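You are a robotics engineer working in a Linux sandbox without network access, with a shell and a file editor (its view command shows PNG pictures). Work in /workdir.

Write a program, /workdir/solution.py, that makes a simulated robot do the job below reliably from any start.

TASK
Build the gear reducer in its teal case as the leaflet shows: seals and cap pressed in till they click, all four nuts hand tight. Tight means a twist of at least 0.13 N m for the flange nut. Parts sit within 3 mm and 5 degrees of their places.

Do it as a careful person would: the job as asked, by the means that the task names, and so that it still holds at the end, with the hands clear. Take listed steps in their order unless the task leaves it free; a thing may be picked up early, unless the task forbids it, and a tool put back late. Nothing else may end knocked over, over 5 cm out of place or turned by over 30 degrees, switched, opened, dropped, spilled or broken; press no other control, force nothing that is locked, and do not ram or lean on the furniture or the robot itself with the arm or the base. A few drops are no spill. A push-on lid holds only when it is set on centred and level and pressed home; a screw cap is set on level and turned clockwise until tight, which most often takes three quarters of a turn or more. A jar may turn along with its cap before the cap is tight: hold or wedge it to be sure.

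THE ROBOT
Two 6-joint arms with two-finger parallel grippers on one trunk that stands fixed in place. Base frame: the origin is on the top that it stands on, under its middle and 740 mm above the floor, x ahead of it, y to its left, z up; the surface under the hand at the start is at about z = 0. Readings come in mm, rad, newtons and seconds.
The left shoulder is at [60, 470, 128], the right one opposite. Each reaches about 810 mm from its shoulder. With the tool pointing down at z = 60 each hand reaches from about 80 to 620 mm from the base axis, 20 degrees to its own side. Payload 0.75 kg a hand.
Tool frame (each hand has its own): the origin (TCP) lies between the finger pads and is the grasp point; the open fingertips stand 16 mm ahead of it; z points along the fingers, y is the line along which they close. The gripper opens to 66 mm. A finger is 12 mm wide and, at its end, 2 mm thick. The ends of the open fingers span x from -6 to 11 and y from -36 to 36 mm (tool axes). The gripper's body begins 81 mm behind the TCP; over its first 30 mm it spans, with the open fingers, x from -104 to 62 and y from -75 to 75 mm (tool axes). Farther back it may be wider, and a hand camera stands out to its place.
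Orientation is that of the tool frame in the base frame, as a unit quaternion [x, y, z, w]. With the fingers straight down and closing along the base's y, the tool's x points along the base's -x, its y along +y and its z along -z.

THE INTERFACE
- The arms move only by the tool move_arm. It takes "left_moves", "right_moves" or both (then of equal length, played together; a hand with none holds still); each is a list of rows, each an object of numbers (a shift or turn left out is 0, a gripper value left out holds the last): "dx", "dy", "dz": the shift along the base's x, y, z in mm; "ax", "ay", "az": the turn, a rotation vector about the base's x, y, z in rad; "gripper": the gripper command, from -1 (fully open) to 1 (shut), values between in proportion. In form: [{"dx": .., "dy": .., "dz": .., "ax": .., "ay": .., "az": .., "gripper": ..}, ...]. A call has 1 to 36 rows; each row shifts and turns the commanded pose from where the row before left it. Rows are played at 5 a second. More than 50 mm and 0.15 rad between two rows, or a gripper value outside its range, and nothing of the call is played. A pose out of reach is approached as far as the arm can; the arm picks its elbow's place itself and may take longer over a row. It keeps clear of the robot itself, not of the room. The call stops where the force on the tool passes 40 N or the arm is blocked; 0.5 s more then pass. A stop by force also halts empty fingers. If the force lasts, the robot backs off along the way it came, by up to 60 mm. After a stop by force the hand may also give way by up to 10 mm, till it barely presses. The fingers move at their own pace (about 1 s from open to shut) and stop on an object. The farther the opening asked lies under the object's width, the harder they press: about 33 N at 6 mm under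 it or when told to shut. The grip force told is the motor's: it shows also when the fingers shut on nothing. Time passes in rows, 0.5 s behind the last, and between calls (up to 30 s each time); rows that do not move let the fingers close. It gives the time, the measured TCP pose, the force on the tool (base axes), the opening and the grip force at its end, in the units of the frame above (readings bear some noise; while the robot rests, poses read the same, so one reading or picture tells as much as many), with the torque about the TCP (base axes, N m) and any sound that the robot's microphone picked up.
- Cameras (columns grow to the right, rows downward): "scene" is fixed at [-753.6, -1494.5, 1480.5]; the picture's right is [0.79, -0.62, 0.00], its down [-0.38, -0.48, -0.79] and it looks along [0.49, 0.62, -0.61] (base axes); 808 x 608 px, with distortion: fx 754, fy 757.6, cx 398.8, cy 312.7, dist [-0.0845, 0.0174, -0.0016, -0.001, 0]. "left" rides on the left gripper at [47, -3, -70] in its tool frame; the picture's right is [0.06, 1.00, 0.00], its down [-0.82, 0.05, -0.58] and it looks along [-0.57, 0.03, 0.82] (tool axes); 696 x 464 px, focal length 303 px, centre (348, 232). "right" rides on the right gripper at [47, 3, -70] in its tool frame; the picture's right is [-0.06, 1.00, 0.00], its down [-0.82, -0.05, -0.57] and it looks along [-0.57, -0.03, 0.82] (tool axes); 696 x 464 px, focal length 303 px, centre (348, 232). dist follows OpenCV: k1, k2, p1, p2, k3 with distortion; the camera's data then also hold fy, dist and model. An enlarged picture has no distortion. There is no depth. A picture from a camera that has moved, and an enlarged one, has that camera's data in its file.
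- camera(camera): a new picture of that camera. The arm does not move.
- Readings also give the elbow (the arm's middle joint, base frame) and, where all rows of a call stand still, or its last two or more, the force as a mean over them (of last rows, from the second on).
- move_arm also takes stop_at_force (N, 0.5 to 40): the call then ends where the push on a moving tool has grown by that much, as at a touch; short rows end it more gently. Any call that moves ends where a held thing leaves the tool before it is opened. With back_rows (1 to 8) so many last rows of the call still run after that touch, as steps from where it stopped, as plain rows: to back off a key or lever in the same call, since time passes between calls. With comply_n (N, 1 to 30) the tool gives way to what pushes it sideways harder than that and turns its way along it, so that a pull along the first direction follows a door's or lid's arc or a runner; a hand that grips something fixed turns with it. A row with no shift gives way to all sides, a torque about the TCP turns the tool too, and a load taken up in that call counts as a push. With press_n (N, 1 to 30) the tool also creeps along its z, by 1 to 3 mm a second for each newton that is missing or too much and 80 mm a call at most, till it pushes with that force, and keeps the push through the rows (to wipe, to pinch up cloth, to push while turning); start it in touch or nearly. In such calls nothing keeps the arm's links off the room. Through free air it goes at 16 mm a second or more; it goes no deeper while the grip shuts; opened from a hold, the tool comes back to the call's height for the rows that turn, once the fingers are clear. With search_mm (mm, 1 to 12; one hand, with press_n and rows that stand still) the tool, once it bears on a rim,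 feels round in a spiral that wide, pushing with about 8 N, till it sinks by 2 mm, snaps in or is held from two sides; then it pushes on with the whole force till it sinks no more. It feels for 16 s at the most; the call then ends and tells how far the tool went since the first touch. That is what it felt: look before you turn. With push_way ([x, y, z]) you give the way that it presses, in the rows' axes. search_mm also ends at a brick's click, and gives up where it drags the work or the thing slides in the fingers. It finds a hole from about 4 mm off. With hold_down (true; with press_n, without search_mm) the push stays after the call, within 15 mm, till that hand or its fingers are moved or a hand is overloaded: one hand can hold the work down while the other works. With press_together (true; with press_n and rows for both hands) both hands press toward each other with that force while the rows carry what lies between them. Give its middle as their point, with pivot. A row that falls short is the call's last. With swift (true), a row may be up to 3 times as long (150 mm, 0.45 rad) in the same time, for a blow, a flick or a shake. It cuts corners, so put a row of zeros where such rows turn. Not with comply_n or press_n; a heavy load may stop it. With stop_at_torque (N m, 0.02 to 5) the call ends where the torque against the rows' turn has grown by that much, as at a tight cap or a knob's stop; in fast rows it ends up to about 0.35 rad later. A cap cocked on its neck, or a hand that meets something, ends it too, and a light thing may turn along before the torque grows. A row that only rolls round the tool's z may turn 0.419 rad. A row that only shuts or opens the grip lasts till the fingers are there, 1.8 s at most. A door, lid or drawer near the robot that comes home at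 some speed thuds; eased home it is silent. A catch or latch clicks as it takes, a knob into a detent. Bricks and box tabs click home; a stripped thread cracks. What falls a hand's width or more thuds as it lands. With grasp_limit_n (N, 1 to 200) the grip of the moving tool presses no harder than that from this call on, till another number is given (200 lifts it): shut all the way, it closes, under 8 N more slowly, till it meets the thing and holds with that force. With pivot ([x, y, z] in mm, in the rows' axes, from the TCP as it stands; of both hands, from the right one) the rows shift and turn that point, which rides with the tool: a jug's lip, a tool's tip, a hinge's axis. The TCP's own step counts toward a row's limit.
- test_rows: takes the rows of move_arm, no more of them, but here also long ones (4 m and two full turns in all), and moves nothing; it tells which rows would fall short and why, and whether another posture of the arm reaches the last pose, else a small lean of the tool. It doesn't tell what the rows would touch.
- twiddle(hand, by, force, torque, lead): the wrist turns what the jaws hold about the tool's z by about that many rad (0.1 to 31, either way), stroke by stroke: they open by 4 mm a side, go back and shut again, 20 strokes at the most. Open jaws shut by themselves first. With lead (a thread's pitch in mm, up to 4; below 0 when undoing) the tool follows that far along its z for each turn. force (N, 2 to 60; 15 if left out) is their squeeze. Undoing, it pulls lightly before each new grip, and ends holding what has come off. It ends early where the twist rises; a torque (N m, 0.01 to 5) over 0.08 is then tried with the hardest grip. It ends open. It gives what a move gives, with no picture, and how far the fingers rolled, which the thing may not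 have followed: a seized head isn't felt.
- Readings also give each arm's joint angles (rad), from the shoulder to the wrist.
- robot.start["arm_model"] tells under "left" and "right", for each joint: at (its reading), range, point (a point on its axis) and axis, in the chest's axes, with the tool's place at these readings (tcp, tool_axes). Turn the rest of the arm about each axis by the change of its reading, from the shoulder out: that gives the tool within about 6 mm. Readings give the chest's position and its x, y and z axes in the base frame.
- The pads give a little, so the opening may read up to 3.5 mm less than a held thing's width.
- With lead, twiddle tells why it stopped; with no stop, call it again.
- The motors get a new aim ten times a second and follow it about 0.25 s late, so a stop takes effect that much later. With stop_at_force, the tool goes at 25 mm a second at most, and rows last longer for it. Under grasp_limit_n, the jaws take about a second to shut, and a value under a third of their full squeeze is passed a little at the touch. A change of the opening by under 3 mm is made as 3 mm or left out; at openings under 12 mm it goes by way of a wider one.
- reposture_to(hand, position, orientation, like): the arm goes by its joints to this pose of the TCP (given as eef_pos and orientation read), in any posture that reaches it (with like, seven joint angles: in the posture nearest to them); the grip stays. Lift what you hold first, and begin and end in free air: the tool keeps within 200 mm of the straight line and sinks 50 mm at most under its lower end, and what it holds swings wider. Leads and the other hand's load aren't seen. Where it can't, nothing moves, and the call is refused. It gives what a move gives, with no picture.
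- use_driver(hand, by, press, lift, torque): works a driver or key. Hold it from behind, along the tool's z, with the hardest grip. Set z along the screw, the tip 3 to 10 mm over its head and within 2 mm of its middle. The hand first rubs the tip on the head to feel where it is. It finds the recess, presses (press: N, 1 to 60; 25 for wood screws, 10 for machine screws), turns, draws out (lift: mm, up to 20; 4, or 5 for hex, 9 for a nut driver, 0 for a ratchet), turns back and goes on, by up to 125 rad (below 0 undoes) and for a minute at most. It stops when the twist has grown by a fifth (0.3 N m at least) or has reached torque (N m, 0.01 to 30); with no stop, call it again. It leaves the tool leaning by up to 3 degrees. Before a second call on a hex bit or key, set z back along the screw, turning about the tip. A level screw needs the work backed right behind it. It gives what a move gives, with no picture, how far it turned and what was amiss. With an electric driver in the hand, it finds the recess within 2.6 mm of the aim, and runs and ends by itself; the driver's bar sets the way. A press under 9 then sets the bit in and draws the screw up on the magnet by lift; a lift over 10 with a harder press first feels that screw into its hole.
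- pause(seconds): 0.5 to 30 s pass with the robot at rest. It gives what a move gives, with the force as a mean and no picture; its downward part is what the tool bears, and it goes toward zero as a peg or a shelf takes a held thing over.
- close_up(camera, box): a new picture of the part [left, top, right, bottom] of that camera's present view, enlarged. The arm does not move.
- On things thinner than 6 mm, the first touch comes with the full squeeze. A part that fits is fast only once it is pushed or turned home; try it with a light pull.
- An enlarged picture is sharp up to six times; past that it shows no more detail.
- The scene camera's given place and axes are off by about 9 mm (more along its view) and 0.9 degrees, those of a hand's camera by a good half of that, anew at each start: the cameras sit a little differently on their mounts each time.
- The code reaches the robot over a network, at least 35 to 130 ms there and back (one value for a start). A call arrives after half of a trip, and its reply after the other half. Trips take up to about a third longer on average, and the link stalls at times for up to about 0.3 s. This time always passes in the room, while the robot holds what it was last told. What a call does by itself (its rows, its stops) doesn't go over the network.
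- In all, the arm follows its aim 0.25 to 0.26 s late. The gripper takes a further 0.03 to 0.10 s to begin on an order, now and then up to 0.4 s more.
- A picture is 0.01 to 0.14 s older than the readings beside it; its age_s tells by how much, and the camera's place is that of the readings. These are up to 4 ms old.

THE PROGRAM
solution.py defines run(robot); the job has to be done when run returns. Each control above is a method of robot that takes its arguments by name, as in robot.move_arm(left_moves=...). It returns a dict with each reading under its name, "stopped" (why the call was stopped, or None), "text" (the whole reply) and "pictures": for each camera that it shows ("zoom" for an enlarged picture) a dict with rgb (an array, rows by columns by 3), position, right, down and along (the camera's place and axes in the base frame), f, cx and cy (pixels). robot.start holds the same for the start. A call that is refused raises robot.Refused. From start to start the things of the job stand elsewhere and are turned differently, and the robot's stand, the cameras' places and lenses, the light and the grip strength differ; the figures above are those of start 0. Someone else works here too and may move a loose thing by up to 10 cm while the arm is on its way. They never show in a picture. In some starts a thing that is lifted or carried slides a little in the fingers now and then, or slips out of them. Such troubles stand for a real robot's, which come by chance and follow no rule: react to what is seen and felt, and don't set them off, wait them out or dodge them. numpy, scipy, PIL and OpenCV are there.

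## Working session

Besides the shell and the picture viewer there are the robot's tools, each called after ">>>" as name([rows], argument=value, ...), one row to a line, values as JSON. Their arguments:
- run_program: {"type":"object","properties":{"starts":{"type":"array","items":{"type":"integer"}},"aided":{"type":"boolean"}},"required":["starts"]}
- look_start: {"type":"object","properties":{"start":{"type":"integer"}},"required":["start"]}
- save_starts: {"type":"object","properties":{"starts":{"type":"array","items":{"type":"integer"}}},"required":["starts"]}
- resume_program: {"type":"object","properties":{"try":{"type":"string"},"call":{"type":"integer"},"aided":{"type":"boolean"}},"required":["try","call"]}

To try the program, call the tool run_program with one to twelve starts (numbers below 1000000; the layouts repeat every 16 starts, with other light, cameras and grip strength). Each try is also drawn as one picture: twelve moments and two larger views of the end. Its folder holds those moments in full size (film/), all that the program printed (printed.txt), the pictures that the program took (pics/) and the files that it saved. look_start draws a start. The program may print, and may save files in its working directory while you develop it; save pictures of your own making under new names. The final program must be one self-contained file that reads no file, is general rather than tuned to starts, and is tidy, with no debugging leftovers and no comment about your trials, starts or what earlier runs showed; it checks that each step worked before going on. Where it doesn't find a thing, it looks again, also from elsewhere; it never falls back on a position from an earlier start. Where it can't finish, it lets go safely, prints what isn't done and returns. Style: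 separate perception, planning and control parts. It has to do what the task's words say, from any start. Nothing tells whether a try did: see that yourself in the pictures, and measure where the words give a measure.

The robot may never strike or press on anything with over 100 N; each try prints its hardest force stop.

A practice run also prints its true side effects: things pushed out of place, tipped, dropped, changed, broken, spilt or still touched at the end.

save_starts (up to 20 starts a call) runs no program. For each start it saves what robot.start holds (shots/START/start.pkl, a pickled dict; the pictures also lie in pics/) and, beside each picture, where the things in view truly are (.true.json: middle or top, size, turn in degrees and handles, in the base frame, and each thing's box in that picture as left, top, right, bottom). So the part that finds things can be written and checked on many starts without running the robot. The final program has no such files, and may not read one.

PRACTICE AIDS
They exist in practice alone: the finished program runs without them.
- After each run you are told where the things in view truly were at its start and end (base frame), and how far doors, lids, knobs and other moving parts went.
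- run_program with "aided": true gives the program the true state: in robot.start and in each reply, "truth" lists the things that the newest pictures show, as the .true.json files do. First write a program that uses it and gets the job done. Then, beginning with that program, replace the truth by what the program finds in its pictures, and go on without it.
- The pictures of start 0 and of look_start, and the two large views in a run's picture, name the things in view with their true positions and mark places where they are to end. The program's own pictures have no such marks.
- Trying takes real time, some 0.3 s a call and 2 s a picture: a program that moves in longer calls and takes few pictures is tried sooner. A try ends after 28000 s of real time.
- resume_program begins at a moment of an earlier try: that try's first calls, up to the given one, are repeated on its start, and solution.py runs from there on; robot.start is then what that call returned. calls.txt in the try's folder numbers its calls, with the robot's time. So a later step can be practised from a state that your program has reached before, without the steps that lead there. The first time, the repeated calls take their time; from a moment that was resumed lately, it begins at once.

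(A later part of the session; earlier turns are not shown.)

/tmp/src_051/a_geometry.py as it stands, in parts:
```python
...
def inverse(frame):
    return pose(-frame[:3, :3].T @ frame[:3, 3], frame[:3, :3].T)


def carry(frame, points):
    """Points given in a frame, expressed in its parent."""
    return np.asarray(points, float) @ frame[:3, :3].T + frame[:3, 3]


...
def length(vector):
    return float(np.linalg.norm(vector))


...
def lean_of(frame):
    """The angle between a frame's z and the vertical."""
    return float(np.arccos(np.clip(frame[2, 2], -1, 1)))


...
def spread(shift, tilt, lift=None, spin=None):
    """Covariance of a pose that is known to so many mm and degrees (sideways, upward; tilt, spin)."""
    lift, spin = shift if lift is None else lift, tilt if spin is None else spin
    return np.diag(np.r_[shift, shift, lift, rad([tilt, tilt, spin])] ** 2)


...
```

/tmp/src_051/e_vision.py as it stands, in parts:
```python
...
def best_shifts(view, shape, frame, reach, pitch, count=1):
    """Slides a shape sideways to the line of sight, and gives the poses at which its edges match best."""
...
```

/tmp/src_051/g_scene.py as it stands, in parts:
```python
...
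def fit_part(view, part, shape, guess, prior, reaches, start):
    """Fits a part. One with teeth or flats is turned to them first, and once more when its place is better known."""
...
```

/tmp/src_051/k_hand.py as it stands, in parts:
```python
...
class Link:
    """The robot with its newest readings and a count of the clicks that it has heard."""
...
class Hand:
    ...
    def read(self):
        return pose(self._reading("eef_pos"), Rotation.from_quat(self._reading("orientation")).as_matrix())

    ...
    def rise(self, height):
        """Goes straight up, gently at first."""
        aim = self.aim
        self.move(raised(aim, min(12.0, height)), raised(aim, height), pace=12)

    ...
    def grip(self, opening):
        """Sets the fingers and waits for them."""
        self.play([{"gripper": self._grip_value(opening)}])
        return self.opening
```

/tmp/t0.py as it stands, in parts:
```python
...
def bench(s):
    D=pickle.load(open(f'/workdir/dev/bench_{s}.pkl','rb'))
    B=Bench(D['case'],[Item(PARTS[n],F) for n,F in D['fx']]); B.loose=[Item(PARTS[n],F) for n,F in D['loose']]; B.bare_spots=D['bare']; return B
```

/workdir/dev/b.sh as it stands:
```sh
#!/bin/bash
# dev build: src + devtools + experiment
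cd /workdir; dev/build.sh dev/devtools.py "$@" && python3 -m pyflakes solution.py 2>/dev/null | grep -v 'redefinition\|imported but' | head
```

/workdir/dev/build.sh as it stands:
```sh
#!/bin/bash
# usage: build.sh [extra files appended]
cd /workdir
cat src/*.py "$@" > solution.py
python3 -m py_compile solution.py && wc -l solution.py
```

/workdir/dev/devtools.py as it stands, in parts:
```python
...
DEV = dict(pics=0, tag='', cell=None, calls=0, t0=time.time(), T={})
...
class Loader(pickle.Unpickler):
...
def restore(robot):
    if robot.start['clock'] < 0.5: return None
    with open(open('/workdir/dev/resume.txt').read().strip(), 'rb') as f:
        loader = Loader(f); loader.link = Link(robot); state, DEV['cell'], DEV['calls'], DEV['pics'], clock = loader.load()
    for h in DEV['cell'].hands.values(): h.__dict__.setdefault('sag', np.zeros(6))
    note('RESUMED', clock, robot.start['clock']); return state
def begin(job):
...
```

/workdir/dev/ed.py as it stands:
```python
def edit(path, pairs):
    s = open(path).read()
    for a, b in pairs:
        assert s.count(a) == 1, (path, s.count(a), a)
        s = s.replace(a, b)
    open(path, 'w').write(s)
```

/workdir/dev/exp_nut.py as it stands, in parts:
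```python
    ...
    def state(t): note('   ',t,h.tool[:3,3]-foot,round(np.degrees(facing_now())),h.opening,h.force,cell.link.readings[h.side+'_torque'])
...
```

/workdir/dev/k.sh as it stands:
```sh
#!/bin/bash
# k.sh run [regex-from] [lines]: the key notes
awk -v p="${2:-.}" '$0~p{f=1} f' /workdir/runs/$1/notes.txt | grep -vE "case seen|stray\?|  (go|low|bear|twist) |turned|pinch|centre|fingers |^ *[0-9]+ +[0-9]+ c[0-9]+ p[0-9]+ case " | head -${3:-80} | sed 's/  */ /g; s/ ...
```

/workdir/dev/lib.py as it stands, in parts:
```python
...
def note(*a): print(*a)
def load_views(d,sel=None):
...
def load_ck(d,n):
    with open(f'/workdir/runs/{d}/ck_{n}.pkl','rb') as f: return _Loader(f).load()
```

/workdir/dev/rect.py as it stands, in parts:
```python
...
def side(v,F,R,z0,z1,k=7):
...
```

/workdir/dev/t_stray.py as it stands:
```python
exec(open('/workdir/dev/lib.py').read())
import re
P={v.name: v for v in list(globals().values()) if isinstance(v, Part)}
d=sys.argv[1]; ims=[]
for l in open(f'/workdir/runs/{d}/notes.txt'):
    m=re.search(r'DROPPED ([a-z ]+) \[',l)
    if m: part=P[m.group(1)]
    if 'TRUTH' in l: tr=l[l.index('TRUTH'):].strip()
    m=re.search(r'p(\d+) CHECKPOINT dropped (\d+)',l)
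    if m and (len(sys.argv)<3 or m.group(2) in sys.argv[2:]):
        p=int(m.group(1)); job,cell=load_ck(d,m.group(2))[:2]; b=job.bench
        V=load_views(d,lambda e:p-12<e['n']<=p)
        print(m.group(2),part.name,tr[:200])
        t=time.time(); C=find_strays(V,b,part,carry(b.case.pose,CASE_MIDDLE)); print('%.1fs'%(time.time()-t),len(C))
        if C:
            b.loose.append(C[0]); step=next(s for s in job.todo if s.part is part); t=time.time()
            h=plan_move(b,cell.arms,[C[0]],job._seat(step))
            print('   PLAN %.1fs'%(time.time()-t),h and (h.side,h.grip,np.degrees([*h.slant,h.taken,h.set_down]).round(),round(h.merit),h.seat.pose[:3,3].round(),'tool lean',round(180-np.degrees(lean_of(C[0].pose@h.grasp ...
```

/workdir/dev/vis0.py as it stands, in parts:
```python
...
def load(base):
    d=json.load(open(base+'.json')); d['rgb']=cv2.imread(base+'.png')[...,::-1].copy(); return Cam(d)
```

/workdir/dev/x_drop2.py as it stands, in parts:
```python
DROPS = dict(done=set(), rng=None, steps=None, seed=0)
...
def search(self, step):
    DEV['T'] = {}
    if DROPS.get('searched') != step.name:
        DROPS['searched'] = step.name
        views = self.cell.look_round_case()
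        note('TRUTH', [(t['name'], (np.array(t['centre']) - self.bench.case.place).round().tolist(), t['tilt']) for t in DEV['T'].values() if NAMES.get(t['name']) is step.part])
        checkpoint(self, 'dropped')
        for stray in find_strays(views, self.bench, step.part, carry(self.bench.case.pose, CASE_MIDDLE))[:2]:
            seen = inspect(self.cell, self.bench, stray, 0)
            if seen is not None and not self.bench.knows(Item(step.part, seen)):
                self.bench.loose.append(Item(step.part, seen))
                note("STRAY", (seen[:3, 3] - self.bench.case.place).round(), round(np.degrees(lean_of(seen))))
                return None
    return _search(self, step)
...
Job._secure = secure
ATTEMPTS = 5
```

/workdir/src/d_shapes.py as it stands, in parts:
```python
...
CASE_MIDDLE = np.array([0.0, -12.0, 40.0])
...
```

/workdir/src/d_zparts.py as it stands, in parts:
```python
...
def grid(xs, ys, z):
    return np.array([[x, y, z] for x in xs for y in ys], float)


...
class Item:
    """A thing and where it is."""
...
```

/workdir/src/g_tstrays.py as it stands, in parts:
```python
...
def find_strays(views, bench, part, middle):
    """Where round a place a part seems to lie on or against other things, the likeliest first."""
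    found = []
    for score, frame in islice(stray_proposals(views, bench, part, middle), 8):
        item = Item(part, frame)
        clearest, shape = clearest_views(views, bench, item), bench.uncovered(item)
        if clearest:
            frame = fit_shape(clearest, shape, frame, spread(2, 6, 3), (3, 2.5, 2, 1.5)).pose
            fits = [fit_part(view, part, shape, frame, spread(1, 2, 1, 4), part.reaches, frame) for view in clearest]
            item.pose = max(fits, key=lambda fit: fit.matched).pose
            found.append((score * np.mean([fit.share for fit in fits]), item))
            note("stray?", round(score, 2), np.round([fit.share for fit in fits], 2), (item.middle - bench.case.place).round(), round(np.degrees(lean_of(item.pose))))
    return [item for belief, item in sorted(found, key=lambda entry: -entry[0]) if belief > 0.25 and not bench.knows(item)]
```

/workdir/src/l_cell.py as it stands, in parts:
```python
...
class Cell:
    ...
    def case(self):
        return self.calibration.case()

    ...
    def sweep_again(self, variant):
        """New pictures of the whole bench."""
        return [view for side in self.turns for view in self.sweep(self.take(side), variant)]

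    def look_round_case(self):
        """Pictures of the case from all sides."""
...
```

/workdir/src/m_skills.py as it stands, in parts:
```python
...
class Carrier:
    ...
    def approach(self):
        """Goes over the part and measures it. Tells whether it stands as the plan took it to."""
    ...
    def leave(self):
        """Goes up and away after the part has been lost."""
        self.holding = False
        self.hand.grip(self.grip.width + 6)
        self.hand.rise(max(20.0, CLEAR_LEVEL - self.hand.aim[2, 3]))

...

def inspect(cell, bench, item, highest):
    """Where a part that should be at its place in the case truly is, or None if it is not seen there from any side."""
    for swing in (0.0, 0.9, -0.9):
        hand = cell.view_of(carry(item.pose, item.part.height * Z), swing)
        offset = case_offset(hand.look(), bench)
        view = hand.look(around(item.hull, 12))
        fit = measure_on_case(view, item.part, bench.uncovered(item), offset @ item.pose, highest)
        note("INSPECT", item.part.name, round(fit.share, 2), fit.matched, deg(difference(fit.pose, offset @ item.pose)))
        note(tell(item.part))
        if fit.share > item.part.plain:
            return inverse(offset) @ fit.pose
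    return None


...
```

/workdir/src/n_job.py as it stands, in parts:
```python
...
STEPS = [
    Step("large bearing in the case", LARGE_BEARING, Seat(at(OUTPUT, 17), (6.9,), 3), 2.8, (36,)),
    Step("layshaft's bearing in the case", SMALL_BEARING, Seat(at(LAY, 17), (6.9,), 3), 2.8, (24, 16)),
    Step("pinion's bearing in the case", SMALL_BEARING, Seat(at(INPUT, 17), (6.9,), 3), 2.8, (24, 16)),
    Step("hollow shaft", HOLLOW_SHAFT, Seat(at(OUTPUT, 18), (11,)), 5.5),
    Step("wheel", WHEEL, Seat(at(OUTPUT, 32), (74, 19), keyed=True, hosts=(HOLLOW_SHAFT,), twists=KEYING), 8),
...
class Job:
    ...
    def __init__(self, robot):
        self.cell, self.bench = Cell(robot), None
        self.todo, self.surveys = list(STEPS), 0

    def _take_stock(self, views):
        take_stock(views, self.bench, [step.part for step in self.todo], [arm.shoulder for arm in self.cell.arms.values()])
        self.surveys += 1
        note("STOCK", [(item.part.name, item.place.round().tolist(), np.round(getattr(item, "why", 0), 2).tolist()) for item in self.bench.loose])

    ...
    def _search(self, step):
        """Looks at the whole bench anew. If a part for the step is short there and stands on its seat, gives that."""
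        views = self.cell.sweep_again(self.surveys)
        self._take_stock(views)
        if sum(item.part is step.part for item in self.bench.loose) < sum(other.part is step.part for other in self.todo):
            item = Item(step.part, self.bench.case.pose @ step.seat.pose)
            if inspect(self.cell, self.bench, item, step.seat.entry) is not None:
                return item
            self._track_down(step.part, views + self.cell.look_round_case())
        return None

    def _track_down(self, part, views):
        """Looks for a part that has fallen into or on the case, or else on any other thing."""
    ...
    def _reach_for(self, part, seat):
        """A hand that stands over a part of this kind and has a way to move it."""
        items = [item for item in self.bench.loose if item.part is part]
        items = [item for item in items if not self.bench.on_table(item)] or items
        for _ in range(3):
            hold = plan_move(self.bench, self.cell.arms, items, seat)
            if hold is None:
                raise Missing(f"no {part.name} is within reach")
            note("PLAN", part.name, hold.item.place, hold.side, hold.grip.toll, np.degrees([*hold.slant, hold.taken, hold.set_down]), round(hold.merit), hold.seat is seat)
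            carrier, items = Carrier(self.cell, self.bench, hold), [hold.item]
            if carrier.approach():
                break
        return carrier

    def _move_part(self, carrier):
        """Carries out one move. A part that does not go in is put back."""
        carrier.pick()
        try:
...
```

```bash
cd /workdir; python - <<'E'
exec(open('/workdir/dev/ed.py').read())
edit('/workdir/src/m_skills.py',[
('self.hand.grip(self.grip.width + 6)\n        self.hand.rise(max(20.0','self.hand.grip(max(self.hand.opening, self.grip.width) + 6)\n        self.hand.rise(max(20.0'),
('''def inspect(cell, bench, item, highest):
    """Where a part that should be at its place in the case truly is, or None if it is not seen there from any side."""''',
'''def inspect(cell, bench, item, highest, least=0.0):
    """Where a part that should be at a place truly is, or None if that much of its edges does not show from any side."""'''),
('if fit.share > item.part.plain:\n            return inverse(offset)','if fit.share > max(least, item.part.plain):\n            return inverse(offset)'),
])
edit('/workdir/src/g_tstrays.py',[('if belief > 0.25 and','if belief > 0.33 and')])
edit('/workdir/src/n_job.py',[
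('''        views = self.cell.sweep_again(self.surveys)
        self._take_stock(views)
        if sum(item.part is step.part for item in self.bench.loose) < sum(other.part is step.part for other in self.todo):
            item = Item(step.part, self.bench.case.pose @ step.seat.pose)
            if inspect(self.cell, self.bench, item, step.seat.entry) is not None:
                return item
            self._track_down(step.part, views + self.cell.look_round_case())
        return None
''','''        bench, views = self.bench, self.cell.sweep_again(self.surveys)
        self._take_stock(views)
        doubted = [item for item in bench.loose if item.part is step.part and any(length(item.place - place) < 10 for place in self.misses)]
        bench.loose = [item for item in bench.loose if item not in doubted]
        if sum(item.part is step.part for item in bench.loose) < sum(other.part is step.part for other in self.todo):
            item = Item(step.part, bench.case.pose @ step.seat.pose)
            if inspect(self.cell, bench, item, step.seat.entry) is not None:
                return item
            self._track_down(step.part, views + self.cell.look_round_case())
        bench.loose += [item for item in doubted if not any(other.part is item.part and length(other.place - item.place) < 20 for other in bench.loose)]
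        return None
'''),
('seen = inspect(self.cell, self.bench, stray, 0)','seen = inspect(self.cell, self.bench, stray, 0, least=0.66)'),
('''        self.todo, self.surveys = list(STEPS), 0
''','''        self.todo, self.surveys = list(STEPS), 0
        self.misses = []            # places at which a close look did not find what a survey had shown
'''),
('''            if carrier.approach():
                break
''','''            try:
                if carrier.approach():
                    break
            except Missing:
                self.misses.append(hold.item.place)
                raise
'''),
])
edit('/workdir/dev/x_drop2.py',[('inspect(self.cell, self.bench, stray, 0)','inspect(self.cell, self.bench, stray, 0, 0.66)'),("if DROPS.get('searched') != step.name:","if DROPS.get('searched') != step.name and step.name in DROPS['done']:")])
edit('/workdir/dev/devtools.py',[("    note('RESUMED'","    state.__dict__.setdefault('misses', [])\n    note('RESUMED'")])
E
cat > dev/t_stray2.py <<'E'
exec(open('/workdir/dev/lib.py').read())
P={v.name: v for v in list(globals().values()) if isinstance(v, Part)}
d,ck,a,z,name=sys.argv[1],sys.argv[2],int(sys.argv[3]),int(sys.argv[4]),sys.argv[5]; part=P[name]
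job,cell=load_ck(d,ck)[:2]; b=job.bench
V=load_views(d,lambda e:a<=e['n']<=z and e['wide'])
b.loose=[i for i in b.loose if i.part is not part]
for middle in [carry(b.case.pose, CASE_MIDDLE), *grid((170, 490), (-440, -150, 140, 430), 20)]:
    t=time.time(); C=find_strays(V,b,part,middle); print(middle,'%.1fs'%(time.time()-t),[(c.middle.round(),round(np.degrees(lean_of(c.pose)))) for c in C])
E
python dev/t_stray2.py 053_start1009 698 277 302 "small bearing" | cut -c1-200
```

```text
stray? 0.5 [0.49 0.29] [ -6.  -9. 101.] 14
stray? 0.46 [0.15 0.62] [-6. 13. 99.] 4
stray? 0.45 [0.39 0.25] [ -4. -11. 104.] 19
stray? 0.41 [0.38 0.73] [ -7.  25. 111.] 97
stray? 0.4 [0.36 0.31] [ -7.  -9. 101.] 20
[417.77 -26.25  40.  ] 9.9s []
[ 170. -440.   20.] 3.5s []
[ 170. -150.   20.] 3.1s []
[170. 140.  20.] 2.6s []
[170. 430.  20.] 2.9s []
stray? 0.91 [0.27 0.99 0.15] [ -22. -303.   11.] 30
stray? 0.71 [0.37 0.22 0.43] [ -22. -303.   15.] 11
stray? 0.51 [0.33 0.16 0.24] [ -19. -305.   14.] 46
stray? 0.49 [0.09 0.29 0.16] [ -26. -304.   15.] 38
stray? 0.47 [0.11 0.57] [ -27. -305.   17.] 16
stray? 0.44 [0.25 0.9  0.27] [ -25. -302.   18.] 32
[ 490. -440.   20.] 3.7s [(array([ 395., -317.,   11.]), 30)]
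stray? 0.87 [0.2  0.99 0.09] [ -23. -302.   12.] 30
stray? 0.75 [0.41 0.93 0.27] [ -24. -302.   11.] 15
stray? 0.75 [0.67 0.21 0.45] [ -21. -303.   13.] 32
stray? 0.45 [0.52 0.17] [-5. -8. 97.] 9
stray? 0.44 [0.16 0.57] [-4. 13. 98.] 4
stray? 0.43 [0.12 0.14 0.2 ] [ -22. -299.   16.] 11
stray? 0.42 [0.35 0.59] [ -7.  -9. 103.] 23
stray? 0.4 [0.34 0.26] [ -7. -11. 103.] 20
[ 490. -150.   20.] 9.0s [(array([ 394., -316.,   11.]), 15), (array([ 394., -316.,   12.]), 30), (array([ 397., -318.,   13.]), 32)]
stray? 0.44 [0.45 0.43] [-5. -7. 96.] 15
stray? 0.42 [0.15 0.62] [ -4.  15. 101.] 7
stray? 0.4 [0.33 0.37] [ -7.  -6. 102.] 34
stray? 0.4 [0.51 0.29] [ -6. -10. 101.] 10
[490. 140.  20.] 5.7s []
[490. 430.  20.] 1.6s []
```

```bash
cd /workdir; python - <<'E'
exec(open('/workdir/dev/ed.py').read())
edit('/workdir/src/g_tstrays.py',[('''            fits = [fit_part(view, part, shape, frame, spread(1, 2, 1, 4), part.reaches, frame) for view in clearest]
''','''            fits = [fit_part(view, part, shape, frame, spread(2, 5, 1.5), part.reaches, best_shifts(view, shape, frame, 3, 0.6)[0])
                    for view in clearest]
''')])
E
python dev/t_stray2.py 053_start1009 698 277 302 "small bearing" | cut -c1-200 | sed -n 1,20p;  python dev/t_stray.py 052_start1009 596 628| cut -c1-150
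```

```text
stray? 0.5 [0.51 0.34] [ -6.  -8. 101.] 12
stray? 0.46 [0.19 0.6 ] [-6. 13. 99.] 4
stray? 0.45 [0.46 0.29] [ -5. -11. 104.] 18
stray? 0.41 [0.34 0.73] [ -7.  25. 111.] 97
stray? 0.4 [0.43 0.3 ] [ -7.  -9. 102.] 17
[417.77 -26.25  40.  ] 10.6s []
[ 170. -440.   20.] 3.8s []
[ 170. -150.   20.] 2.9s []
[170. 140.  20.] 2.8s []
[170. 430.  20.] 2.9s []
stray? 0.91 [0.99 1.   0.91] [ -22. -303.   10.] 30
stray? 0.71 [0.38 0.97 0.43] [ -25. -304.   14.] 14
stray? 0.51 [0.39 0.65 0.27] [ -22. -304.   14.] 45
stray? 0.49 [0.35 0.92 0.14] [ -24. -304.   15.] 31
stray? 0.47 [0.45 0.63] [ -27. -305.   16.] 15
stray? 0.44 [0.39 0.93 0.23] [ -25. -302.   17.] 31
[ 490. -440.   20.] 4.0s [(array([ 395., -317.,   10.]), 30), (array([ 393., -318.,   14.]), 14)]
stray? 0.87 [0.55 0.98 0.18] [ -23. -302.   12.] 29
stray? 0.75 [0.41 0.96 0.29] [ -24. -302.   11.] 16
stray? 0.75 [0.95 0.97 0.89] [ -23. -303.   12.] 34
596 small seal TRUTH [('small oil seal', [-25.0, 15.0, 96.0], 0)]
stray? 0.8 [0.78 0.86 0.73] [-17.  13.  96.] 1
stray? 0.68 [0.47 0.55 0.6 ] [-17.  13. 100.] 16
stray? 0.67 [0.48 0.51 0.38] [ -3. -60. 112.] 28
stray? 0.67 [0.58 0.49 0.62] [-18.  13. 100.] 20
stray? 0.67 [0.63 0.47 0.55] [-17.  13.  98.] 27
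stray? 0.6 [0.46 0.36 0.48] [ -4. -56. 110.] 27
stray? 0.6 [0.62 0.56 0.56] [-17.  12. 100.] 16
stray? 0.59 [0.44 0.48 0.53] [ -2. -56. 108.] 2
9.7s 5
   PLAN 1.2s ('right', Grip(width=38, low=3, high=8, aside=0.0, centre=(0.0, 0.0), facings=(), room=7.0, ease=7.0, toll=0.0), array([20.,  0., 50., 50
628 cap TRUTH [('blind cap', [-35.0, -13.0, 92.0], 52)]
stray? 0.93 [0.82 0.78 0.89] [-27. -16.  93.] 52
stray? 0.84 [0.41 0.49 0.37] [-27. -15.  91.] 47
stray? 0.82 [0.37 0.53 0.36] [-29. -16.  93.] 25
stray? 0.7 [0.36 0.61 0.32] [-29. -17.  95.] 67
stray? 0.68 [0.28 0.37 0.34] [-29. -16.  95.] 3
stray? 0.6 [0.4  0.32 0.27] [-30. -17.  97.] 22
stray? 0.55 [0.29 0.42 0.18] [-28. -16.  93.] 42
stray? 0.55 [0.41 0.57 0.62] [-28. -16.  95.] 54
9.0s 3
   PLAN 1.8s ('right', Grip(width=38, low=3, high=8, aside=0.0, centre=(0.0, 0.0), facings=(), room=7.0, ease=7.0, toll=0.0), array([-32.,   0.,  81.,
```

```bash
cd /workdir; python - <<'E'
exec(open('/workdir/dev/ed.py').read())
edit('/workdir/dev/devtools.py',[("""    with open(open('/workdir/dev/resume.txt').read().strip(), 'rb') as f:
        loader = Loader(f); loader.link = Link(robot); state, DEV['cell'], DEV['calls'], DEV['pics'], clock = loader.load()
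""","""    options = []
    for path in open('/workdir/dev/resume.txt').read().split():
        with open(path, 'rb') as f:
            loader = Loader(f); loader.link = Link(robot); options.append(loader.load())
    state, DEV['cell'], DEV['calls'], DEV['pics'], clock = min(options, key=lambda o: abs(o[4] - robot.start['clock']))
""")])
edit('/workdir/dev/x_drop2.py',[("seed=0","seed=1"),("ATTEMPTS = 5","ATTEMPTS = 5\nSTOP = 'gasket'")])
E
dev/b.sh dev/x_drop2.py; ls runs/051_start1009/ck_420.pkl runs/051_start1013/ck_80.pkl | sed 's|^|/workdir/|' > dev/resume.txt; cat dev/resume.txt
```

```text
3056 solution.py
/workdir/runs/051_start1009/ck_420.pkl
/workdir/runs/051_start1013/ck_80.pkl
```

>>> resume_program(try="051_start1009", call=420, aided=true)

```text
start 1009: the program ran to its end; ended at 2555 s after 1188 calls; force stops 1, the hardest at 42 N; side effects: none; picture: runs/054_start1009/film.png
truly, at the start (base frame, mm): small ball bearing middle [218.0, -321.0, 6.0], turned -48.0 degrees; small ball bearing middle [91.0, -186.0, 6.0], turned 10.0 degrees; small ball bearing middle [231.0, 17.0, 6.0], turned -39.0 degrees; small ball bearing middle [77.0, -124.0, 6.0], turned -49.0 degrees; large ball bearing middle [297.0, -187.0, 6.0], turned 86.0 degrees; hollow output shaft middle [264.0, -429.0, 44.0], turned 69.0 degrees; input pinion shaft middle [577.0, -307.0, 52.0], turned 108.0 degrees; layshaft gear middle [415.0, -478.0, 34.0], turned 163.0 degrees; bronze output wheel middle [181.0, 151.0, 13.0], turned -154.0 degrees; spacer sleeve middle [231.0, -53.0, 8.0], turned -171.0 degrees; green gasket middle [305.0, 344.0, 11.0], turned -90.0 degrees; gear case cover middle [475.0, 251.0, 12.0], turned -90.0 degrees; small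 oil seal middle [299.0, -252.0, 4.0], turned -109.0 degrees; blind cap middle [393.0, -191.0, 4.0], turned 27.0 degrees; large oil seal middle [417.0, -311.0, 4.0], turned 18.0 degrees; flange nut middle [107.0, 3.0, 6.0], turned 139.0 degrees
truly, at the end (base frame, mm): large ball bearing middle [411.0, -70.0, 82.0], turned -46.0 degrees; hollow output shaft middle [410.0, -70.0, 62.0], turned 109.0 degrees; input pinion shaft middle [410.0, 36.0, 70.0], turned 160.0 degrees; green gasket middle [410.0, -24.0, 69.0], turned -90.0 degrees; gear case cover middle [411.0, -23.0, 81.0], turned -90.0 degrees; small oil seal middle [411.0, 37.0, 91.0], turned 127.0 degrees; blind cap middle [411.0, -11.0, 91.0], turned 14.0 degrees; large oil seal middle [414.0, -119.0, 85.0], turned 41.0 degrees; flange nut middle [445.0, 25.0, 85.0], turned 90.0 degrees; flange nut middle [474.0, -70.0, 99.0], turned -140.0 degrees; flange nut middle [422.0, -221.0, 10.0], turned 146.0 degrees; torch middle [670.0, 420.0, 22.0], turned -65.0 degrees
large bearing in the cover: forced drop
layshaft's bearing in the cover: forced drop
pinion's bearing in the cover: forced drop
small seal: forced drop
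small seal: the right hand has lost its part
cap: forced drop
nut 1: forced drop
nut 2: forced drop
nut 3: forced drop
nut 3: no nut is within reach
nut 3: no nut is within reach
nut 3: no nut is within reach
nut 3: no nut is within reach
Stopped: the nut could not be fitted nut 3
```

>>> resume_program(try="051_start1013", call=80, aided=true)

```text
start 1013: the program ran to its end; ended at 2291 s after 1077 calls; force stops 0; side effects: none; picture: runs/055_start1013/film.png
truly, at the start (base frame, mm): small ball bearing middle [185.0, 124.0, 6.0], turned -140.0 degrees; small ball bearing middle [342.0, -331.0, 6.0], turned 61.0 degrees; large ball bearing middle [128.0, -32.0, 6.0], turned -26.0 degrees; small ball bearing middle [373.0, -261.0, 6.0], turned 59.0 degrees; small ball bearing middle [385.0, -431.0, 6.0], turned -101.0 degrees; large ball bearing middle [75.0, -295.0, 6.0], turned 103.0 degrees; input pinion shaft middle [498.0, -226.0, 52.0], turned -35.0 degrees; layshaft gear middle [565.0, -369.0, 34.0], turned -169.0 degrees; bronze output wheel middle [91.0, 248.0, 13.0], turned 86.0 degrees; spacer sleeve middle [250.0, 167.0, 8.0], turned 62.0 degrees; green gasket middle [255.0, 394.0, 11.0], turned -90.0 degrees; gear case cover middle [425.0, 301.0, 12.0], turned -90.0 degrees; small oil seal middle [300.0, -238.0, 4.0], turned -160.0 degrees; blind cap middle [95.0, -125.0, 4.0], turned 90.0 degrees; large oil seal middle [188.0, -357.0, 4.0], turned 163.0 degrees; flange nut middle [474.0, 8.0, 6.0], turned 86.0 degrees
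truly, at the end (base frame, mm): small ball bearing middle [360.0, 38.0, 23.0], turned 99.0 degrees; small ball bearing middle [342.0, -331.0, 6.0], turned 61.0 degrees; large ball bearing middle [252.0, -707.0, 24.0], turned 106.0 degrees; small ball bearing middle [360.0, 86.0, 23.0], turned 53.0 degrees; small ball bearing middle [385.0, -431.0, 6.0], turned -101.0 degrees; large ball bearing middle [360.0, -20.0, 23.0], turned 2.0 degrees; hollow output shaft middle [360.0, -20.0, 62.0], turned -158.0 degrees; input pinion shaft middle [498.0, -226.0, 52.0], turned -35.0 degrees; layshaft gear middle [565.0, -369.0, 34.0], turned -169.0 degrees; bronze output wheel middle [368.0, 41.0, 48.0], turned 76.0 degrees; spacer sleeve middle [250.0, 167.0, 8.0], turned 62.0 degrees; green gasket middle [255.0, 394.0, 11.0], turned -90.0 degrees; gear case cover middle [425.0, 301.0, 12.0], turned -90.0 degrees; small oil seal middle [284.0, -253.0, 4.0], turned 151.0 degrees; blind cap middle [95.0, -125.0, 4.0], turned 90.0 degrees; large oil seal middle [188.0, -357.0, 4.0], turned 163.0 degrees
large bearing in the case: forced drop
large bearing in the case: no large bearing is within reach
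layshaft's bearing in the case: forced drop
pinion's bearing in the case: forced drop
hollow shaft: forced drop
hollow shaft: the fingers do not get round the hollow shaft
hollow shaft: the hollow shaft is not where it was
wheel: the wheel is not in its place
wheel: no wheel is within reach
wheel: no wheel is within reach
wheel: no wheel is within reach
wheel: no wheel is within reach
Stopped: the wheel could not be fitted wheel
```

```bash
cd /workdir; dev/k.sh 054_start1009 . 400 | grep -vE "in hand|at grasp|sight|STOCK|touched|TRUTH [a-z]" | cut -c1-135
```

```text
c420 p147 RESUMED 556.1 556.3
c420 p147 CHECKPOINT large bearing in the cover 420
c420 p147 PLAN large bearing [ 197.4 -417.42 -0. ] right 0.0 [-12. 0. 20. 140.] 33 True
c431 p149 gripped 45.9 47.0
c434 p149 DROPPED large bearing [ 36. -99. 75.]
c436 p149 TROUBLE Missing('forced drop')
c455 p161 TRUTH [('large ball bearing', [28.0, -95.0, 82.0], 0)]
c455 p161 CHECKPOINT dropped 455
c460 p163 INSPECT large bearing 0.77 115 [ 0.36 1.12 0.12 -0.22 -0.41 0. ]
c460 p163 STRAY [ 37. -96. 76.] 1
c460 p163 PLAN large bearing [ 454.61 -109.88 76.12] right 0.0 [ 0. 0. 110. 50.] 33 True
c473 p165 gripped 45.9 47.0
c485 p170 ENTERED 0
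c491 p172 INSPECT large bearing 0.82 101 [ 0.23 0.24 10.96 -1.4 -0.67 -0. ]
c503 p175 INSPECT large bearing 0.7 89 [-0.08 0.74 0.6 1.88 0.26 -0. ]
c503 p175 CHECKPOINT layshaft's bearing in the cover 503
c503 p175 PLAN small bearing [ 99.3 -188.17 -1.12] right 0.0 [ 8. 0. 80. 50.] 35 True
c513 p177 gripped 33.6 35.0
c516 p177 DROPPED small bearing [-11. -36. 75.]
c518 p177 TROUBLE Missing('forced drop')
c537 p189 TRUTH [('small ball bearing', [-137.0, 20.0, 6.0], 180), ('small ball bearing', [-341.0, -110.0, 6.0], 0)]
c537 p189 CHECKPOINT dropped 537
c577 p215 PLAN small bearing [289.43 5.2 -0.83] right 0.0 [ 8. 0. 70. 50.] 35 True
c587 p217 gripped 33.6 35.0
c598 p222 ENTERED 0
c604 p224 INSPECT small bearing 0.8 120 [ 0.97 0.85 6.67 -1.39 -11.58 0.01]
c620 p227 INSPECT small bearing 0.77 113 [ 0.6 0.89 0.26 -0.25 -0.05 0. ]
c620 p227 CHECKPOINT pinion's bearing in the cover 620
c620 p227 PLAN small bearing [ 84.84 -125.75 -0.97] left 0.0 [ 8. 0. 270. 310.] 35 True
c631 p229 STALLED [-0.22 -0.59 2.03 -0.12 -0.04 -0.33]
c641 p230 gripped 33.6 35.0
c644 p230 DROPPED small bearing [-23. -27. 76.]
c646 p230 TROUBLE Missing('forced drop')
c665 p242 TRUTH [('small ball bearing', [-8.0, 2.0, 81.0], 180), ('small ball bearing', [-48.0, -32.0, 81.0], 0)]
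c665 p242 CHECKPOINT dropped 665
c669 p244 INSPECT small bearing 0.87 130 [ 0.29 0.46 -0.79 -4.22 -2.36 0. ]
c669 p244 STRAY [-40. -34. 75.] 1
c669 p244 PLAN small bearing [378.01 -48.01 75.43] right 6 [ 0. 0. 50. 70.] 20 False
c680 p246 gripped 11.8 12.917151540799107
c691 p250 clings? 0.61
c697 p251 clings? 0.68
c702 p252 clings? 0.25
c702 p252 PLAN small bearing [240. -20. 0.] left 0.0 [ 8. 0. 270. 310.] 36 True
c713 p254 gripped 33.6 35.0
c732 p260 ENTERED 1
c738 p262 INSPECT small bearing 0.76 86 [ 0.79 -0.55 -1.62 -0.66 -0.86 0. ]
c738 p262 CHECKPOINT small seal 738
c738 p262 PLAN small seal [ 304.85 -254.45 -0.63] right 0.0 [20. 0. 40. 50.] 25 True
c749 p264 gripped 35.3 38
c752 p264 DROPPED small seal [ 51. -40. 87.]
c754 p264 TROUBLE Missing('forced drop')
c773 p276 TRUTH [('small oil seal', [39.0, -36.0, 84.0], 16)]
c773 p276 CHECKPOINT dropped 773
c778 p278 INSPECT small seal 0.94 134 [ 0.32 0.46 1.03 -0.98 -0.35 -0.04]
c778 p278 STRAY [ 48. -39. 81.] 16
c778 p278 PLAN small seal [466.08 -52.87 81.03] right 6 [ 20. 0. 100. 70.] 9 False
c791 p280 gripped 13.2 14.254212394133088
c794 p281 >> the held thing left the tool 
c796 p281 TROUBLE Missing('the right hand has lost its part')
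c836 p307 PLAN small seal [234.45 35.2 0.39] left 0.0 [ 4. 0. 290. 310.] 32 True
c847 p309 gripped 35.3 38
c859 p314 ENTERED 0
c865 p316 INSPECT small seal 0.76 68 [-0.33 0.33 2.57 0.04 0.11 0. ]
c872 p317 >> None heard: snap
c874 p317 CHECKPOINT cap 874
c874 p317 PLAN cap [ 398.45 -193.36 0.09] right 0.0 [ 8. 0. 40. 50.] 30 True
c885 p319 gripped 36.4 38
c888 p319 DROPPED cap [-42. -99. 86.]
c890 p319 TROUBLE Missing('forced drop')
c901 p325 >> left hand out of reach, approached as far as the arm can: row 24 (row 24: the arm is stretched; short by 4.0 mm and 0.017 
c910 p331 TRUTH [('blind cap', [-169.0, -300.0, 4.0], 0)]
c910 p331 CHECKPOINT dropped 910
c950 p357 PLAN cap [ 256.69 -316.76 0.32] right 0.0 [ 8. 0. 40. 50.] 30 True
c961 p359 gripped 36.7 38
c982 p368 INSPECT cap 0.85 66 [-0.07 -0.36 3.27 0.51 -0.22 0. ]
c987 p369 >> None heard: snap
c988 p369 CHECKPOINT large seal 988
c988 p369 PLAN large seal [ 423.4 -312.83 -0.78] right 0.0 [ 0. 0. 20. 50.] 34 True
c998 p371 gripped 46.8 50
c1001 p371 DROPPED large seal [ -3. -93. 87.]
c1007 p373 INSPECT large seal 0.71 80 [-0.1 0.29 -0.65 4. -5.85 0.01]
c1018 p374 >> the force on the tool passed its limit at 42 N (the readings are from after the stop) 
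c1023 p376 INSPECT large seal 0.62 70 [-0.33 0.39 1.11 -1.94 3.37 -0.01]
c1040 p379 INSPECT large seal 0.61 70 [ 0.04 0.54 -0.61 2.34 -2.71 0. ]
c1058 p382 INSPECT large seal 0.73 83 [ 0.01 0.63 -0.31 -0.13 0.17 0. ]
c1058 p382 CHECKPOINT nut 1 1058
c1058 p382 PLAN nut [ 229.54 -159.88 -0.11] right 0.0 [ 0. 0. 90. 50.] 33 True
c1069 p384 gripped 16.2 17
c1072 p384 DROPPED nut [-60. -95. 85.]
c1074 p384 TROUBLE Missing('forced drop')
c1093 p396 TRUTH [('flange nut', [-311.0, 17.0, 6.0], 0), ('flange nut', [-46.0, 174.0, 6.0], 0), ('flange nut', [-246.0, -83.0, 6.0], 
c1093 p396 CHECKPOINT dropped 1093
c1137 p424 INSPECT nut 0.4 75 [ -0.23 0.08 0.85 0.6 0.67 -16.67]
c1137 p424 TRUTH 
c1141 p426 INSPECT nut 0.43 81 [ 0. -0.12 0.48 0.24 1.23 -17.88]
c1141 p426 TRUTH 
c1145 p428 INSPECT nut 0.44 87 [ 0.33 0.11 -0.74 -9.74 -17.21 -20.58]
c1145 p428 TRUTH 
c1164 p440 PLAN nut [179.49 -99.34 0.24] right 0.0 [ 0. 0. 30. 50.] 33 True
c1176 p442 gripped 16.2 17
c1187 p447 ENTERED 0
c1193 p449 INSPECT nut 0.91 167 [-0.57 -0.26 9.82 0.23 0.01 0.1 ]
c1193 p449 CHECKPOINT nut 2 1193
c1193 p449 PLAN nut [114.01 -2.99 0.23] right 0.0 [ 8. 0. 330. 40.] 23 True
c1205 p451 gripped 16.2 17
c1208 p451 DROPPED nut [23. 16. 85.]
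c1210 p451 TROUBLE Missing('forced drop')
c1229 p463 TRUTH [('flange nut', [27.0, 39.0, 85.0], 102), ('flange nut', [-46.0, 174.0, 6.0], 0), ('flange nut', [-72.0, -56.0, 99.0],
c1229 p463 CHECKPOINT dropped 1229
c1234 p465 INSPECT nut 0.93 180 [-0.18 -1.14 0.25 -0.34 0.3 -0.82]
c1234 p465 STRAY [-64. -58. 95.] 0
c1234 p465 PLAN nut [353.98 -72.6 94.52] right 0.0 [12. 0. 30. 40.] 22 True
c1245 p467 gripped 16.2 17
c1257 p472 ENTERED 0
c1263 p474 INSPECT nut 0.82 146 [-0.41 0.08 9.4 0.03 -0.34 -0.2 ]
c1263 p474 CHECKPOINT nut 3 1263
c1263 p474 PLAN nut [377.66 158.13 -0.13] left 0.0 [ 0. 0. 330. 300.] 32 True
c1274 p476 gripped 16.2 17
c1277 p476 >> None heard: thud
c1277 p476 DROPPED nut [34. 86. 85.]
c1279 p476 TROUBLE Missing('forced drop')
c1298 p488 TRUTH [('flange nut', [27.0, 39.0, 85.0], 102), ('flange nut', [66.0, 97.0, 18.0], 162), ('flange nut', [56.0, -56.0, 99.0],
c1298 p488 CHECKPOINT dropped 1298
c1342 p516 INSPECT nut 0.56 115 [ 0.39 0.52 -0.45 -8.19 -7.36 17.2 ]
c1346 p518 INSPECT nut 0.54 98 [ 0.28 0.34 -0.62 -0.93 0.74 -12.79]
c1350 p520 INSPECT nut 0.54 100 [ 0.61 -0.18 -0.11 0.14 -0.53 18.7 ]
c1369 p532 TROUBLE Missing('no nut is within reach')
c1413 p560 INSPECT nut 0.54 98 [ 0.23 0.69 0.97 -1.03 0.72 -17.44]
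c1417 p562 INSPECT nut 0.57 104 [ 0.39 0.46 -0.58 0.74 0.51 -16.52]
c1421 p564 INSPECT nut 0.55 103 [ 0.73 -0.11 0.24 -0.37 1.52 24.35]
c1444 p578 INSPECT nut 0.45 66 [ 0.54 -0. 2.23 14.69 6.9 10.19]
c1448 p580 INSPECT nut 0.49 72 [ 0.65 0.05 13.29 9.83 22.36 5.04]
c1452 p582 INSPECT nut 0.47 69 [-0. 0. 2.95 19.53 6.95 13.48]
c1452 p582 TROUBLE Missing('no nut is within reach')
c1496 p610 INSPECT nut 0.52 102 [ 0.34 0.42 -1.04 -10.49 -5.36 24.36]
c1500 p612 INSPECT nut 0.54 98 [ 1.28 1.23 -3.1 14.09 -18.79 25.35]
c1504 p614 INSPECT nut 0.49 88 [ 0.62 -0.07 -0.2 0.12 0.27 6.1 ]
c1511 p618 >> left hand out of reach, approached as far as the arm can: row 17 (row 17: the arm is stretched; short by 3.0 mm and 0.07 
c1528 p628 INSPECT nut 0.5 75 [ 7.49 -1.49 8.76 -14.49 6.88 -10.05]
c1532 p630 INSPECT nut 0.52 77 [ 0.53 0.12 13.21 -22.01 23.01 -10.89]
c1536 p632 INSPECT nut 0.45 66 [ 0.59 -0. 2.37 -15.01 8.2 -9.95]
c1536 p632 TROUBLE Missing('no nut is within reach')
c1580 p660 INSPECT nut 0.53 109 [ 0.34 0.14 -0.55 -8.49 -4.98 16.98]
c1584 p662 INSPECT nut 0.54 98 [ 0.3 0.36 -0.34 -0.75 -0.05 -0.88]
c1588 p664 INSPECT nut 0.57 98 [ 1.02 4.13 0.21 16.48 -2.51 -7.74]
c1607 p676 TROUBLE Missing('no nut is within reach')
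c1607 p676 GAVE UP Hopeless('the nut could not be fitted')
```

```bash
cd /workdir; dev/k.sh 055_start1013 . 400 | grep -vE "in hand|at grasp|STOCK|touched|TRUTH [a-z]|TRUTH $" | cut -c1-135 | head -135; for r in 051_start1008 051_start1015 054_start1009 055_start1013; do tail -1 runs/$r/notes.txt | cut -c1-40; stat -c '%w %y' runs/$r/notes.txt | cut -c12-20,48-56; done
```

```text
c80 p44 RESUMED 79.0 79.0
c80 p44 CHECKPOINT large bearing in the case 80
c80 p44 PLAN large bearing [132.77 -25.45 -0.07] left 6 [ 0. 0. 280. 350.] 32 True
c83 p45 sight large bearing 0.83 [ 1.35 -4.8 0.95 -0.11 0.02 -0.02]
c86 p46 sight large bearing 0.79 [-0.11 -0.15 0.03 -0.07 0.01 -0.01]
c92 p46 gripped 11.6 12.47718275575613
c95 p46 DROPPED large bearing [-34. -76. 17.]
c97 p46 TROUBLE Missing('forced drop')
c116 p58 TRUTH [('large ball bearing', [-113.0, -751.0, 24.0], 90), ('large ball bearing', [-290.0, -339.0, 6.0], 0)]
c116 p58 CHECKPOINT dropped 116
c120 p60 INSPECT large bearing 0.38 11 [-0.64 -3.53 -2.82 0.25 -0.92 0.49]
c124 p62 INSPECT large bearing 0.67 10 [ 0.25 -0.24 17.06 -13.36 -16.48 0.68]
c124 p62 STRAY [-24. 7. 64.] 89
c124 p62 TROUBLE Missing('no large bearing is within reach')
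c168 p90 INSPECT large bearing 0.21 32 [ -0.89 -0.03 6.9 -19.95 -14.95 0. ]
c172 p92 INSPECT large bearing 0.22 33 [-3.1 1.11 5.34 -0.21 -0.27 -0. ]
c176 p94 INSPECT large bearing 0.19 28 [ 0.66 2.05 7.66 -4.72 0.85 -0. ]
c199 p108 INSPECT large bearing 0.5 13 [ 0.05 0.02 1.33 -0.06 0.84 -0.23]
c203 p110 INSPECT large bearing 0.64 16 [-9.22 -4.15 -1.54 0.31 1.17 0.21]
c207 p112 INSPECT large bearing 0.21 16 [ 6.71 12.19 9.91 0.5 1.59 0.39]
c207 p112 PLAN large bearing [ 80.42 -290.09 0.07] right 6 [ 0. 0. 90. 350.] 31 True
c210 p113 sight large bearing 0.78 [ 0.18 0.84 0.98 -0. -0.03 -0. ]
c213 p114 sight large bearing 0.86 [-0.18 -0.38 0.31 0.03 -0.07 0.01]
c217 p114 gripped 11.6 12.47718275575613
c236 p119 ENTERED 0
c239 p120 clings? 0.41
c243 p122 INSPECT large bearing 0.76 114 [ 4.5 1.29 5.68 1.66 -15.63 -0.03]
c256 p125 INSPECT large bearing 0.82 123 [ 0.14 0.53 -0.5 -0.65 0.62 -0. ]
c256 p125 CHECKPOINT layshaft's bearing in the case 256
c256 p125 PLAN small bearing [188.5 126.44 -1.05] left 0.0 [ 0. 0. 290. 0.] 38 True
c260 p126 sight small bearing 0.83 [-0.04 -1.19 -0.25 -0.05 -0.01 0. ]
c263 p127 sight small bearing 0.77 [ 0.01 0.15 0.24 -0.07 -0.02 0. ]
c267 p127 gripped 33.6 35.0
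c270 p127 >> None heard: thud
c270 p127 DROPPED small bearing [-59. 4. 17.]
c272 p127 TROUBLE Missing('forced drop')
c291 p139 TRUTH [('small ball bearing', [-100.0, 9.0, 11.0], 22), ('small ball bearing', [-23.0, -375.0, 6.0], 0), ('small ball bearing
c291 p139 CHECKPOINT dropped 291
c295 p141 INSPECT small bearing 0.79 118 [ 0.33 0.17 -1.17 0.4 2.14 0.05]
c295 p141 STRAY [-94. 15. 6.] 22
c295 p141 PLAN small bearing [271.2 59.22 6.35] left 0.0 [ 0. 0. 209.25 0. ] 29 True
c299 p142 sight small bearing 0.8 [-0.57 -2.27 -1.72 3.29 1.04 -1.89]
c302 p143 sight small bearing 0.87 [ 0.05 -0.24 -0.44 -1.4 0.13 -0.24]
c308 p143 gripped 33.6 35.0
c319 p148 ENTERED 0
c325 p150 INSPECT small bearing 0.75 112 [ 0.58 -0.34 -0.69 -0.31 1.92 -0. ]
c325 p150 CHECKPOINT pinion's bearing in the case 325
c325 p150 PLAN small bearing [ 378.6 -255.76 -0.91] right 0.0 [ 0. 0. 40. 70.] 23 False
c329 p151 sight small bearing 0.78 [-0.04 0.47 0.39 -0. -0.01 -0. ]
c332 p152 sight small bearing 0.75 [-0.07 -0.21 0.35 0.01 -0.02 -0. ]
c336 p152 gripped 33.6 35.0
c346 p155 PLAN small bearing [210. -80. 0.] left 6 [ 0. 0. 220. 0.] 29 True
c350 p156 sight small bearing 0.85 [ 1.76 -4.55 0.95 -0.06 -0.02 0. ]
c353 p157 sight small bearing 0.82 [ 0.07 0.26 -0.09 -0.06 0.02 -0.01]
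c358 p157 gripped 11.6 12.917151540799107
c361 p157 >> None heard: thud
c361 p157 DROPPED small bearing [-15. -56. 17.]
c363 p157 TROUBLE Missing('forced drop')
c382 p169 TRUTH [('small ball bearing', [-5.0, -6.0, 23.0], 0), ('small ball bearing', [-23.0, -375.0, 6.0], 0), ('small ball bearing',
c382 p169 CHECKPOINT dropped 382
c386 p171 INSPECT small bearing 0.97 28 [ 0.96 0.61 -1.21 3.2 -2.37 1.55]
c386 p171 STRAY [-30. -83. 38.] 50
c386 p171 PLAN small bearing [334.63 -39.07 37.74] left 0.0 [ 4. 0. 17.23 290. ] -2 False
c390 p172 sight small bearing 0.75 [ 1.36 0.17 -0.43 -0.71 1.21 -0.25]
c393 p173 sight small bearing 0.85 [ 0.15 -0.12 -0.62 0.59 -0.76 0.11]
c399 p173 gripped 33.4 35.0
c409 p176 PLAN small bearing [210. -50. 0.] left 6 [ 0. 0. 10. 0.] 30 True
c412 p177 sight small bearing 0.77 [-0.82 0.05 -0.26 -0.02 -0.01 -0. ]
c415 p178 sight small bearing 0.82 [ 0.2 0.23 0.59 -0.05 -0.03 -0. ]
c422 p178 gripped 11.4 12.917151540799107
c434 p183 ENTERED 0
c437 p184 clings? 0.24
c441 p186 INSPECT small bearing 0.76 114 [ 0.29 -0.64 -1.25 -2.85 2.14 0.01]
c441 p186 CHECKPOINT hollow shaft 441
c441 p186 PLAN hollow shaft [ 183.79 -173.21 -0.66] right 0.0 [ 0. 0. 70. 60.] 38 True
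c445 p187 sight hollow shaft 0.84 [-0.46 -0.65 1.86 0.03 0.06 -0.01]
c448 p188 sight hollow shaft 0.81 [ 0.34 0.07 -0.11 0.02 -0.02 0.01]
c452 p188 gripped 23.9 24.5
c455 p188 >> None heard: thud, thud
c455 p188 DROPPED hollow shaft [ -13. -119. 18.]
c457 p188 TROUBLE Missing('forced drop')
c476 p200 TRUTH [('hollow output shaft', [45.0, -180.0, 18.0], 84)]
c476 p200 CHECKPOINT dropped 476
c516 p226 PLAN hollow shaft [ 408.2 -170.74 15.73] right 0.0 [100. 0. 8. 8.] -12 False
c519 p227 sight hollow shaft 0.59 [-0.05 0.93 0.38 0.02 -0.01 2.3 ]
c522 p228 sight hollow shaft 0.61 [-0.16 0.16 0.43 0.01 -0. -0.29]
c525 p228 STALLED [-0.34 1.47 4.26 0.26 -0.14 -0.12]
c528 p229 sight hollow shaft 0.61 [ 0.32 0.78 0.4 0.02 -0. -0.1 ]
c532 p229 STALLED [ 0.09 0.84 3.91 0.01 -0.02 0. ]
c535 p230 sight hollow shaft 0.64 [-0.18 -1. 0.15 0.02 -0. 0.06]
c539 p230 STALLED [ 1.3 -0.11 3.36 0.28 -0.23 -0.1 ]
c542 p231 sight hollow shaft 0.56 [-0.14 0.21 0.38 0.02 -0. 0.13]
c547 p231 STALLED [-0.59 0.06 3.25 0.24 0. 0.11]
c587 p257 PLAN hollow shaft [ 406.54 -173.9 16.33] right 0.0 [95. 0. 16. 16.] -6 False
c591 p258 sight hollow shaft 0.56 [ 1.71 3.37 0.4 0.02 -0.01 4.39]
c594 p259 sight hollow shaft 0.59 [-0.09 -0.53 0.69 0.03 -0. 0.02]
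c597 p259 STALLED [ 1.05 0.18 6.25 0.66 -0.37 -0.14]
c600 p260 sight hollow shaft 0.61 [ 0.01 0.4 0.1 0.01 -0. -0.1 ]
c604 p260 STALLED [ 0.99 1.12 6.04 0.51 -0.02 -0.16]
c607 p261 sight hollow shaft 0.55 [ 0.17 -0.24 0.41 0.02 -0. 0.24]
c610 p261 STALLED [-1.47 -0.4 5.85 0.03 0.11 0.32]
c613 p262 sight hollow shaft 0.65 [-0.22 -0.71 0.52 0.02 -0. -0.4 ]
c619 p262 gripped 22.2 24.5
c630 p265 PLAN hollow shaft [ 202.46 -117.79 15.97] right 0.0 [50. 0. 0. 70.] 14 True
c633 p266 sight hollow shaft 0.29 [-10.15 -7.63 0.36 0.01 0.01 -6.21]
c633 p266 TROUBLE Missing('the hollow shaft is not where it was')
c673 p292 PLAN hollow shaft [ 185.67 -127.7 15.86] right 0.0 [50. 0. 8. 70.] 14 True
c677 p293 sight hollow shaft 0.67 [ 0.17 -0.67 -0.49 -0.07 -0.03 -0.24]
c680 p294 sight hollow shaft 0.78 [ 0.09 -0.07 -0.09 -0.11 -0.05 0.01]
c685 p294 gripped 23.9 24.5
c697 p299 ENTERED 0
c703 p301 INSPECT hollow shaft 0.88 174 [ 0.13 0.25 0.91 0.1 -0.14 -0. ]
c703 p301 CHECKPOINT wheel 703
c705 p302 key 0.073 261.7
c707 p303 key 0.096 81.3
c709 p304 key 0.058 157.5
c711 p305 key 0.07 -52.9
c713 p306 key 0.085 223.7
c715 p307 key 0.318 189.5
c717 p308 key 0.372 188.6
c717 p308 PLAN wheel [ 93.82 249.04 0.12] left 0.0 [ 8. 0. 220. 220.] 35 True
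c721 p309 sight wheel 0.63 [-0.75 -0.99 1.23 -0.12 0.29 -0.76]
c724 p310 sight wheel 0.7 [ 0.85 0.52 0.93 -0.08 -0.24 -0.17]
c728 p310 gripped 38.6 38.4
c731 p310 DROPPED wheel [-33. -27. 32.]
c737 p312 INSPECT wheel 0.34 120 [ -0.24 0.14 -0.41 -19.59 -9.21 3.28]
c741 p314 INSPECT wheel 0.3 106 [ -2.04 -1.31 -1.05 -5.32 -20.12 0.11]
c745 p316 INSPECT wheel 0.33 114 [ 0.19 -0.1 1.84 -13.52 18.08 1.02]
c745 p316 TROUBLE Missing('the wheel is not in its place')
c764 p328 TRUTH [('bronze output wheel', [3.0, -3.0, 48.0], 148)]
c764 p328 CHECKPOINT dropped 764
c808 p356 INSPECT wheel 0.31 107 [ -0.54 0.55 -0.12 -12.29 -13.98 -0.19]
c812 p358 INSPECT wheel 0.36 126 [ -1.15 -0.49 -2.31 -6.76 -18.37 2.55]
c816 p360 INSPECT wheel 0.32 113 [ 1.84 0.85 0.29 -19.25 1.06 -0.87]
c839 p374 INSPECT wheel 0.55 18 [ -0.61 -0.32 -3.6 5.95 -13.63 -0.19]
6370 2792 c1782 p351 BUILT
17:07:40.18:53:29.
4273 2221 c1303 p285 BUILT
17:07:45.18:18:37.
4169 2519 c1607 p676 GAVE UP Hopeless('t
19:54:28.21:03:56.
2980 2282 c1156 p554 GAVE UP Hopeless('t
21:06:30.21:55:33.
```

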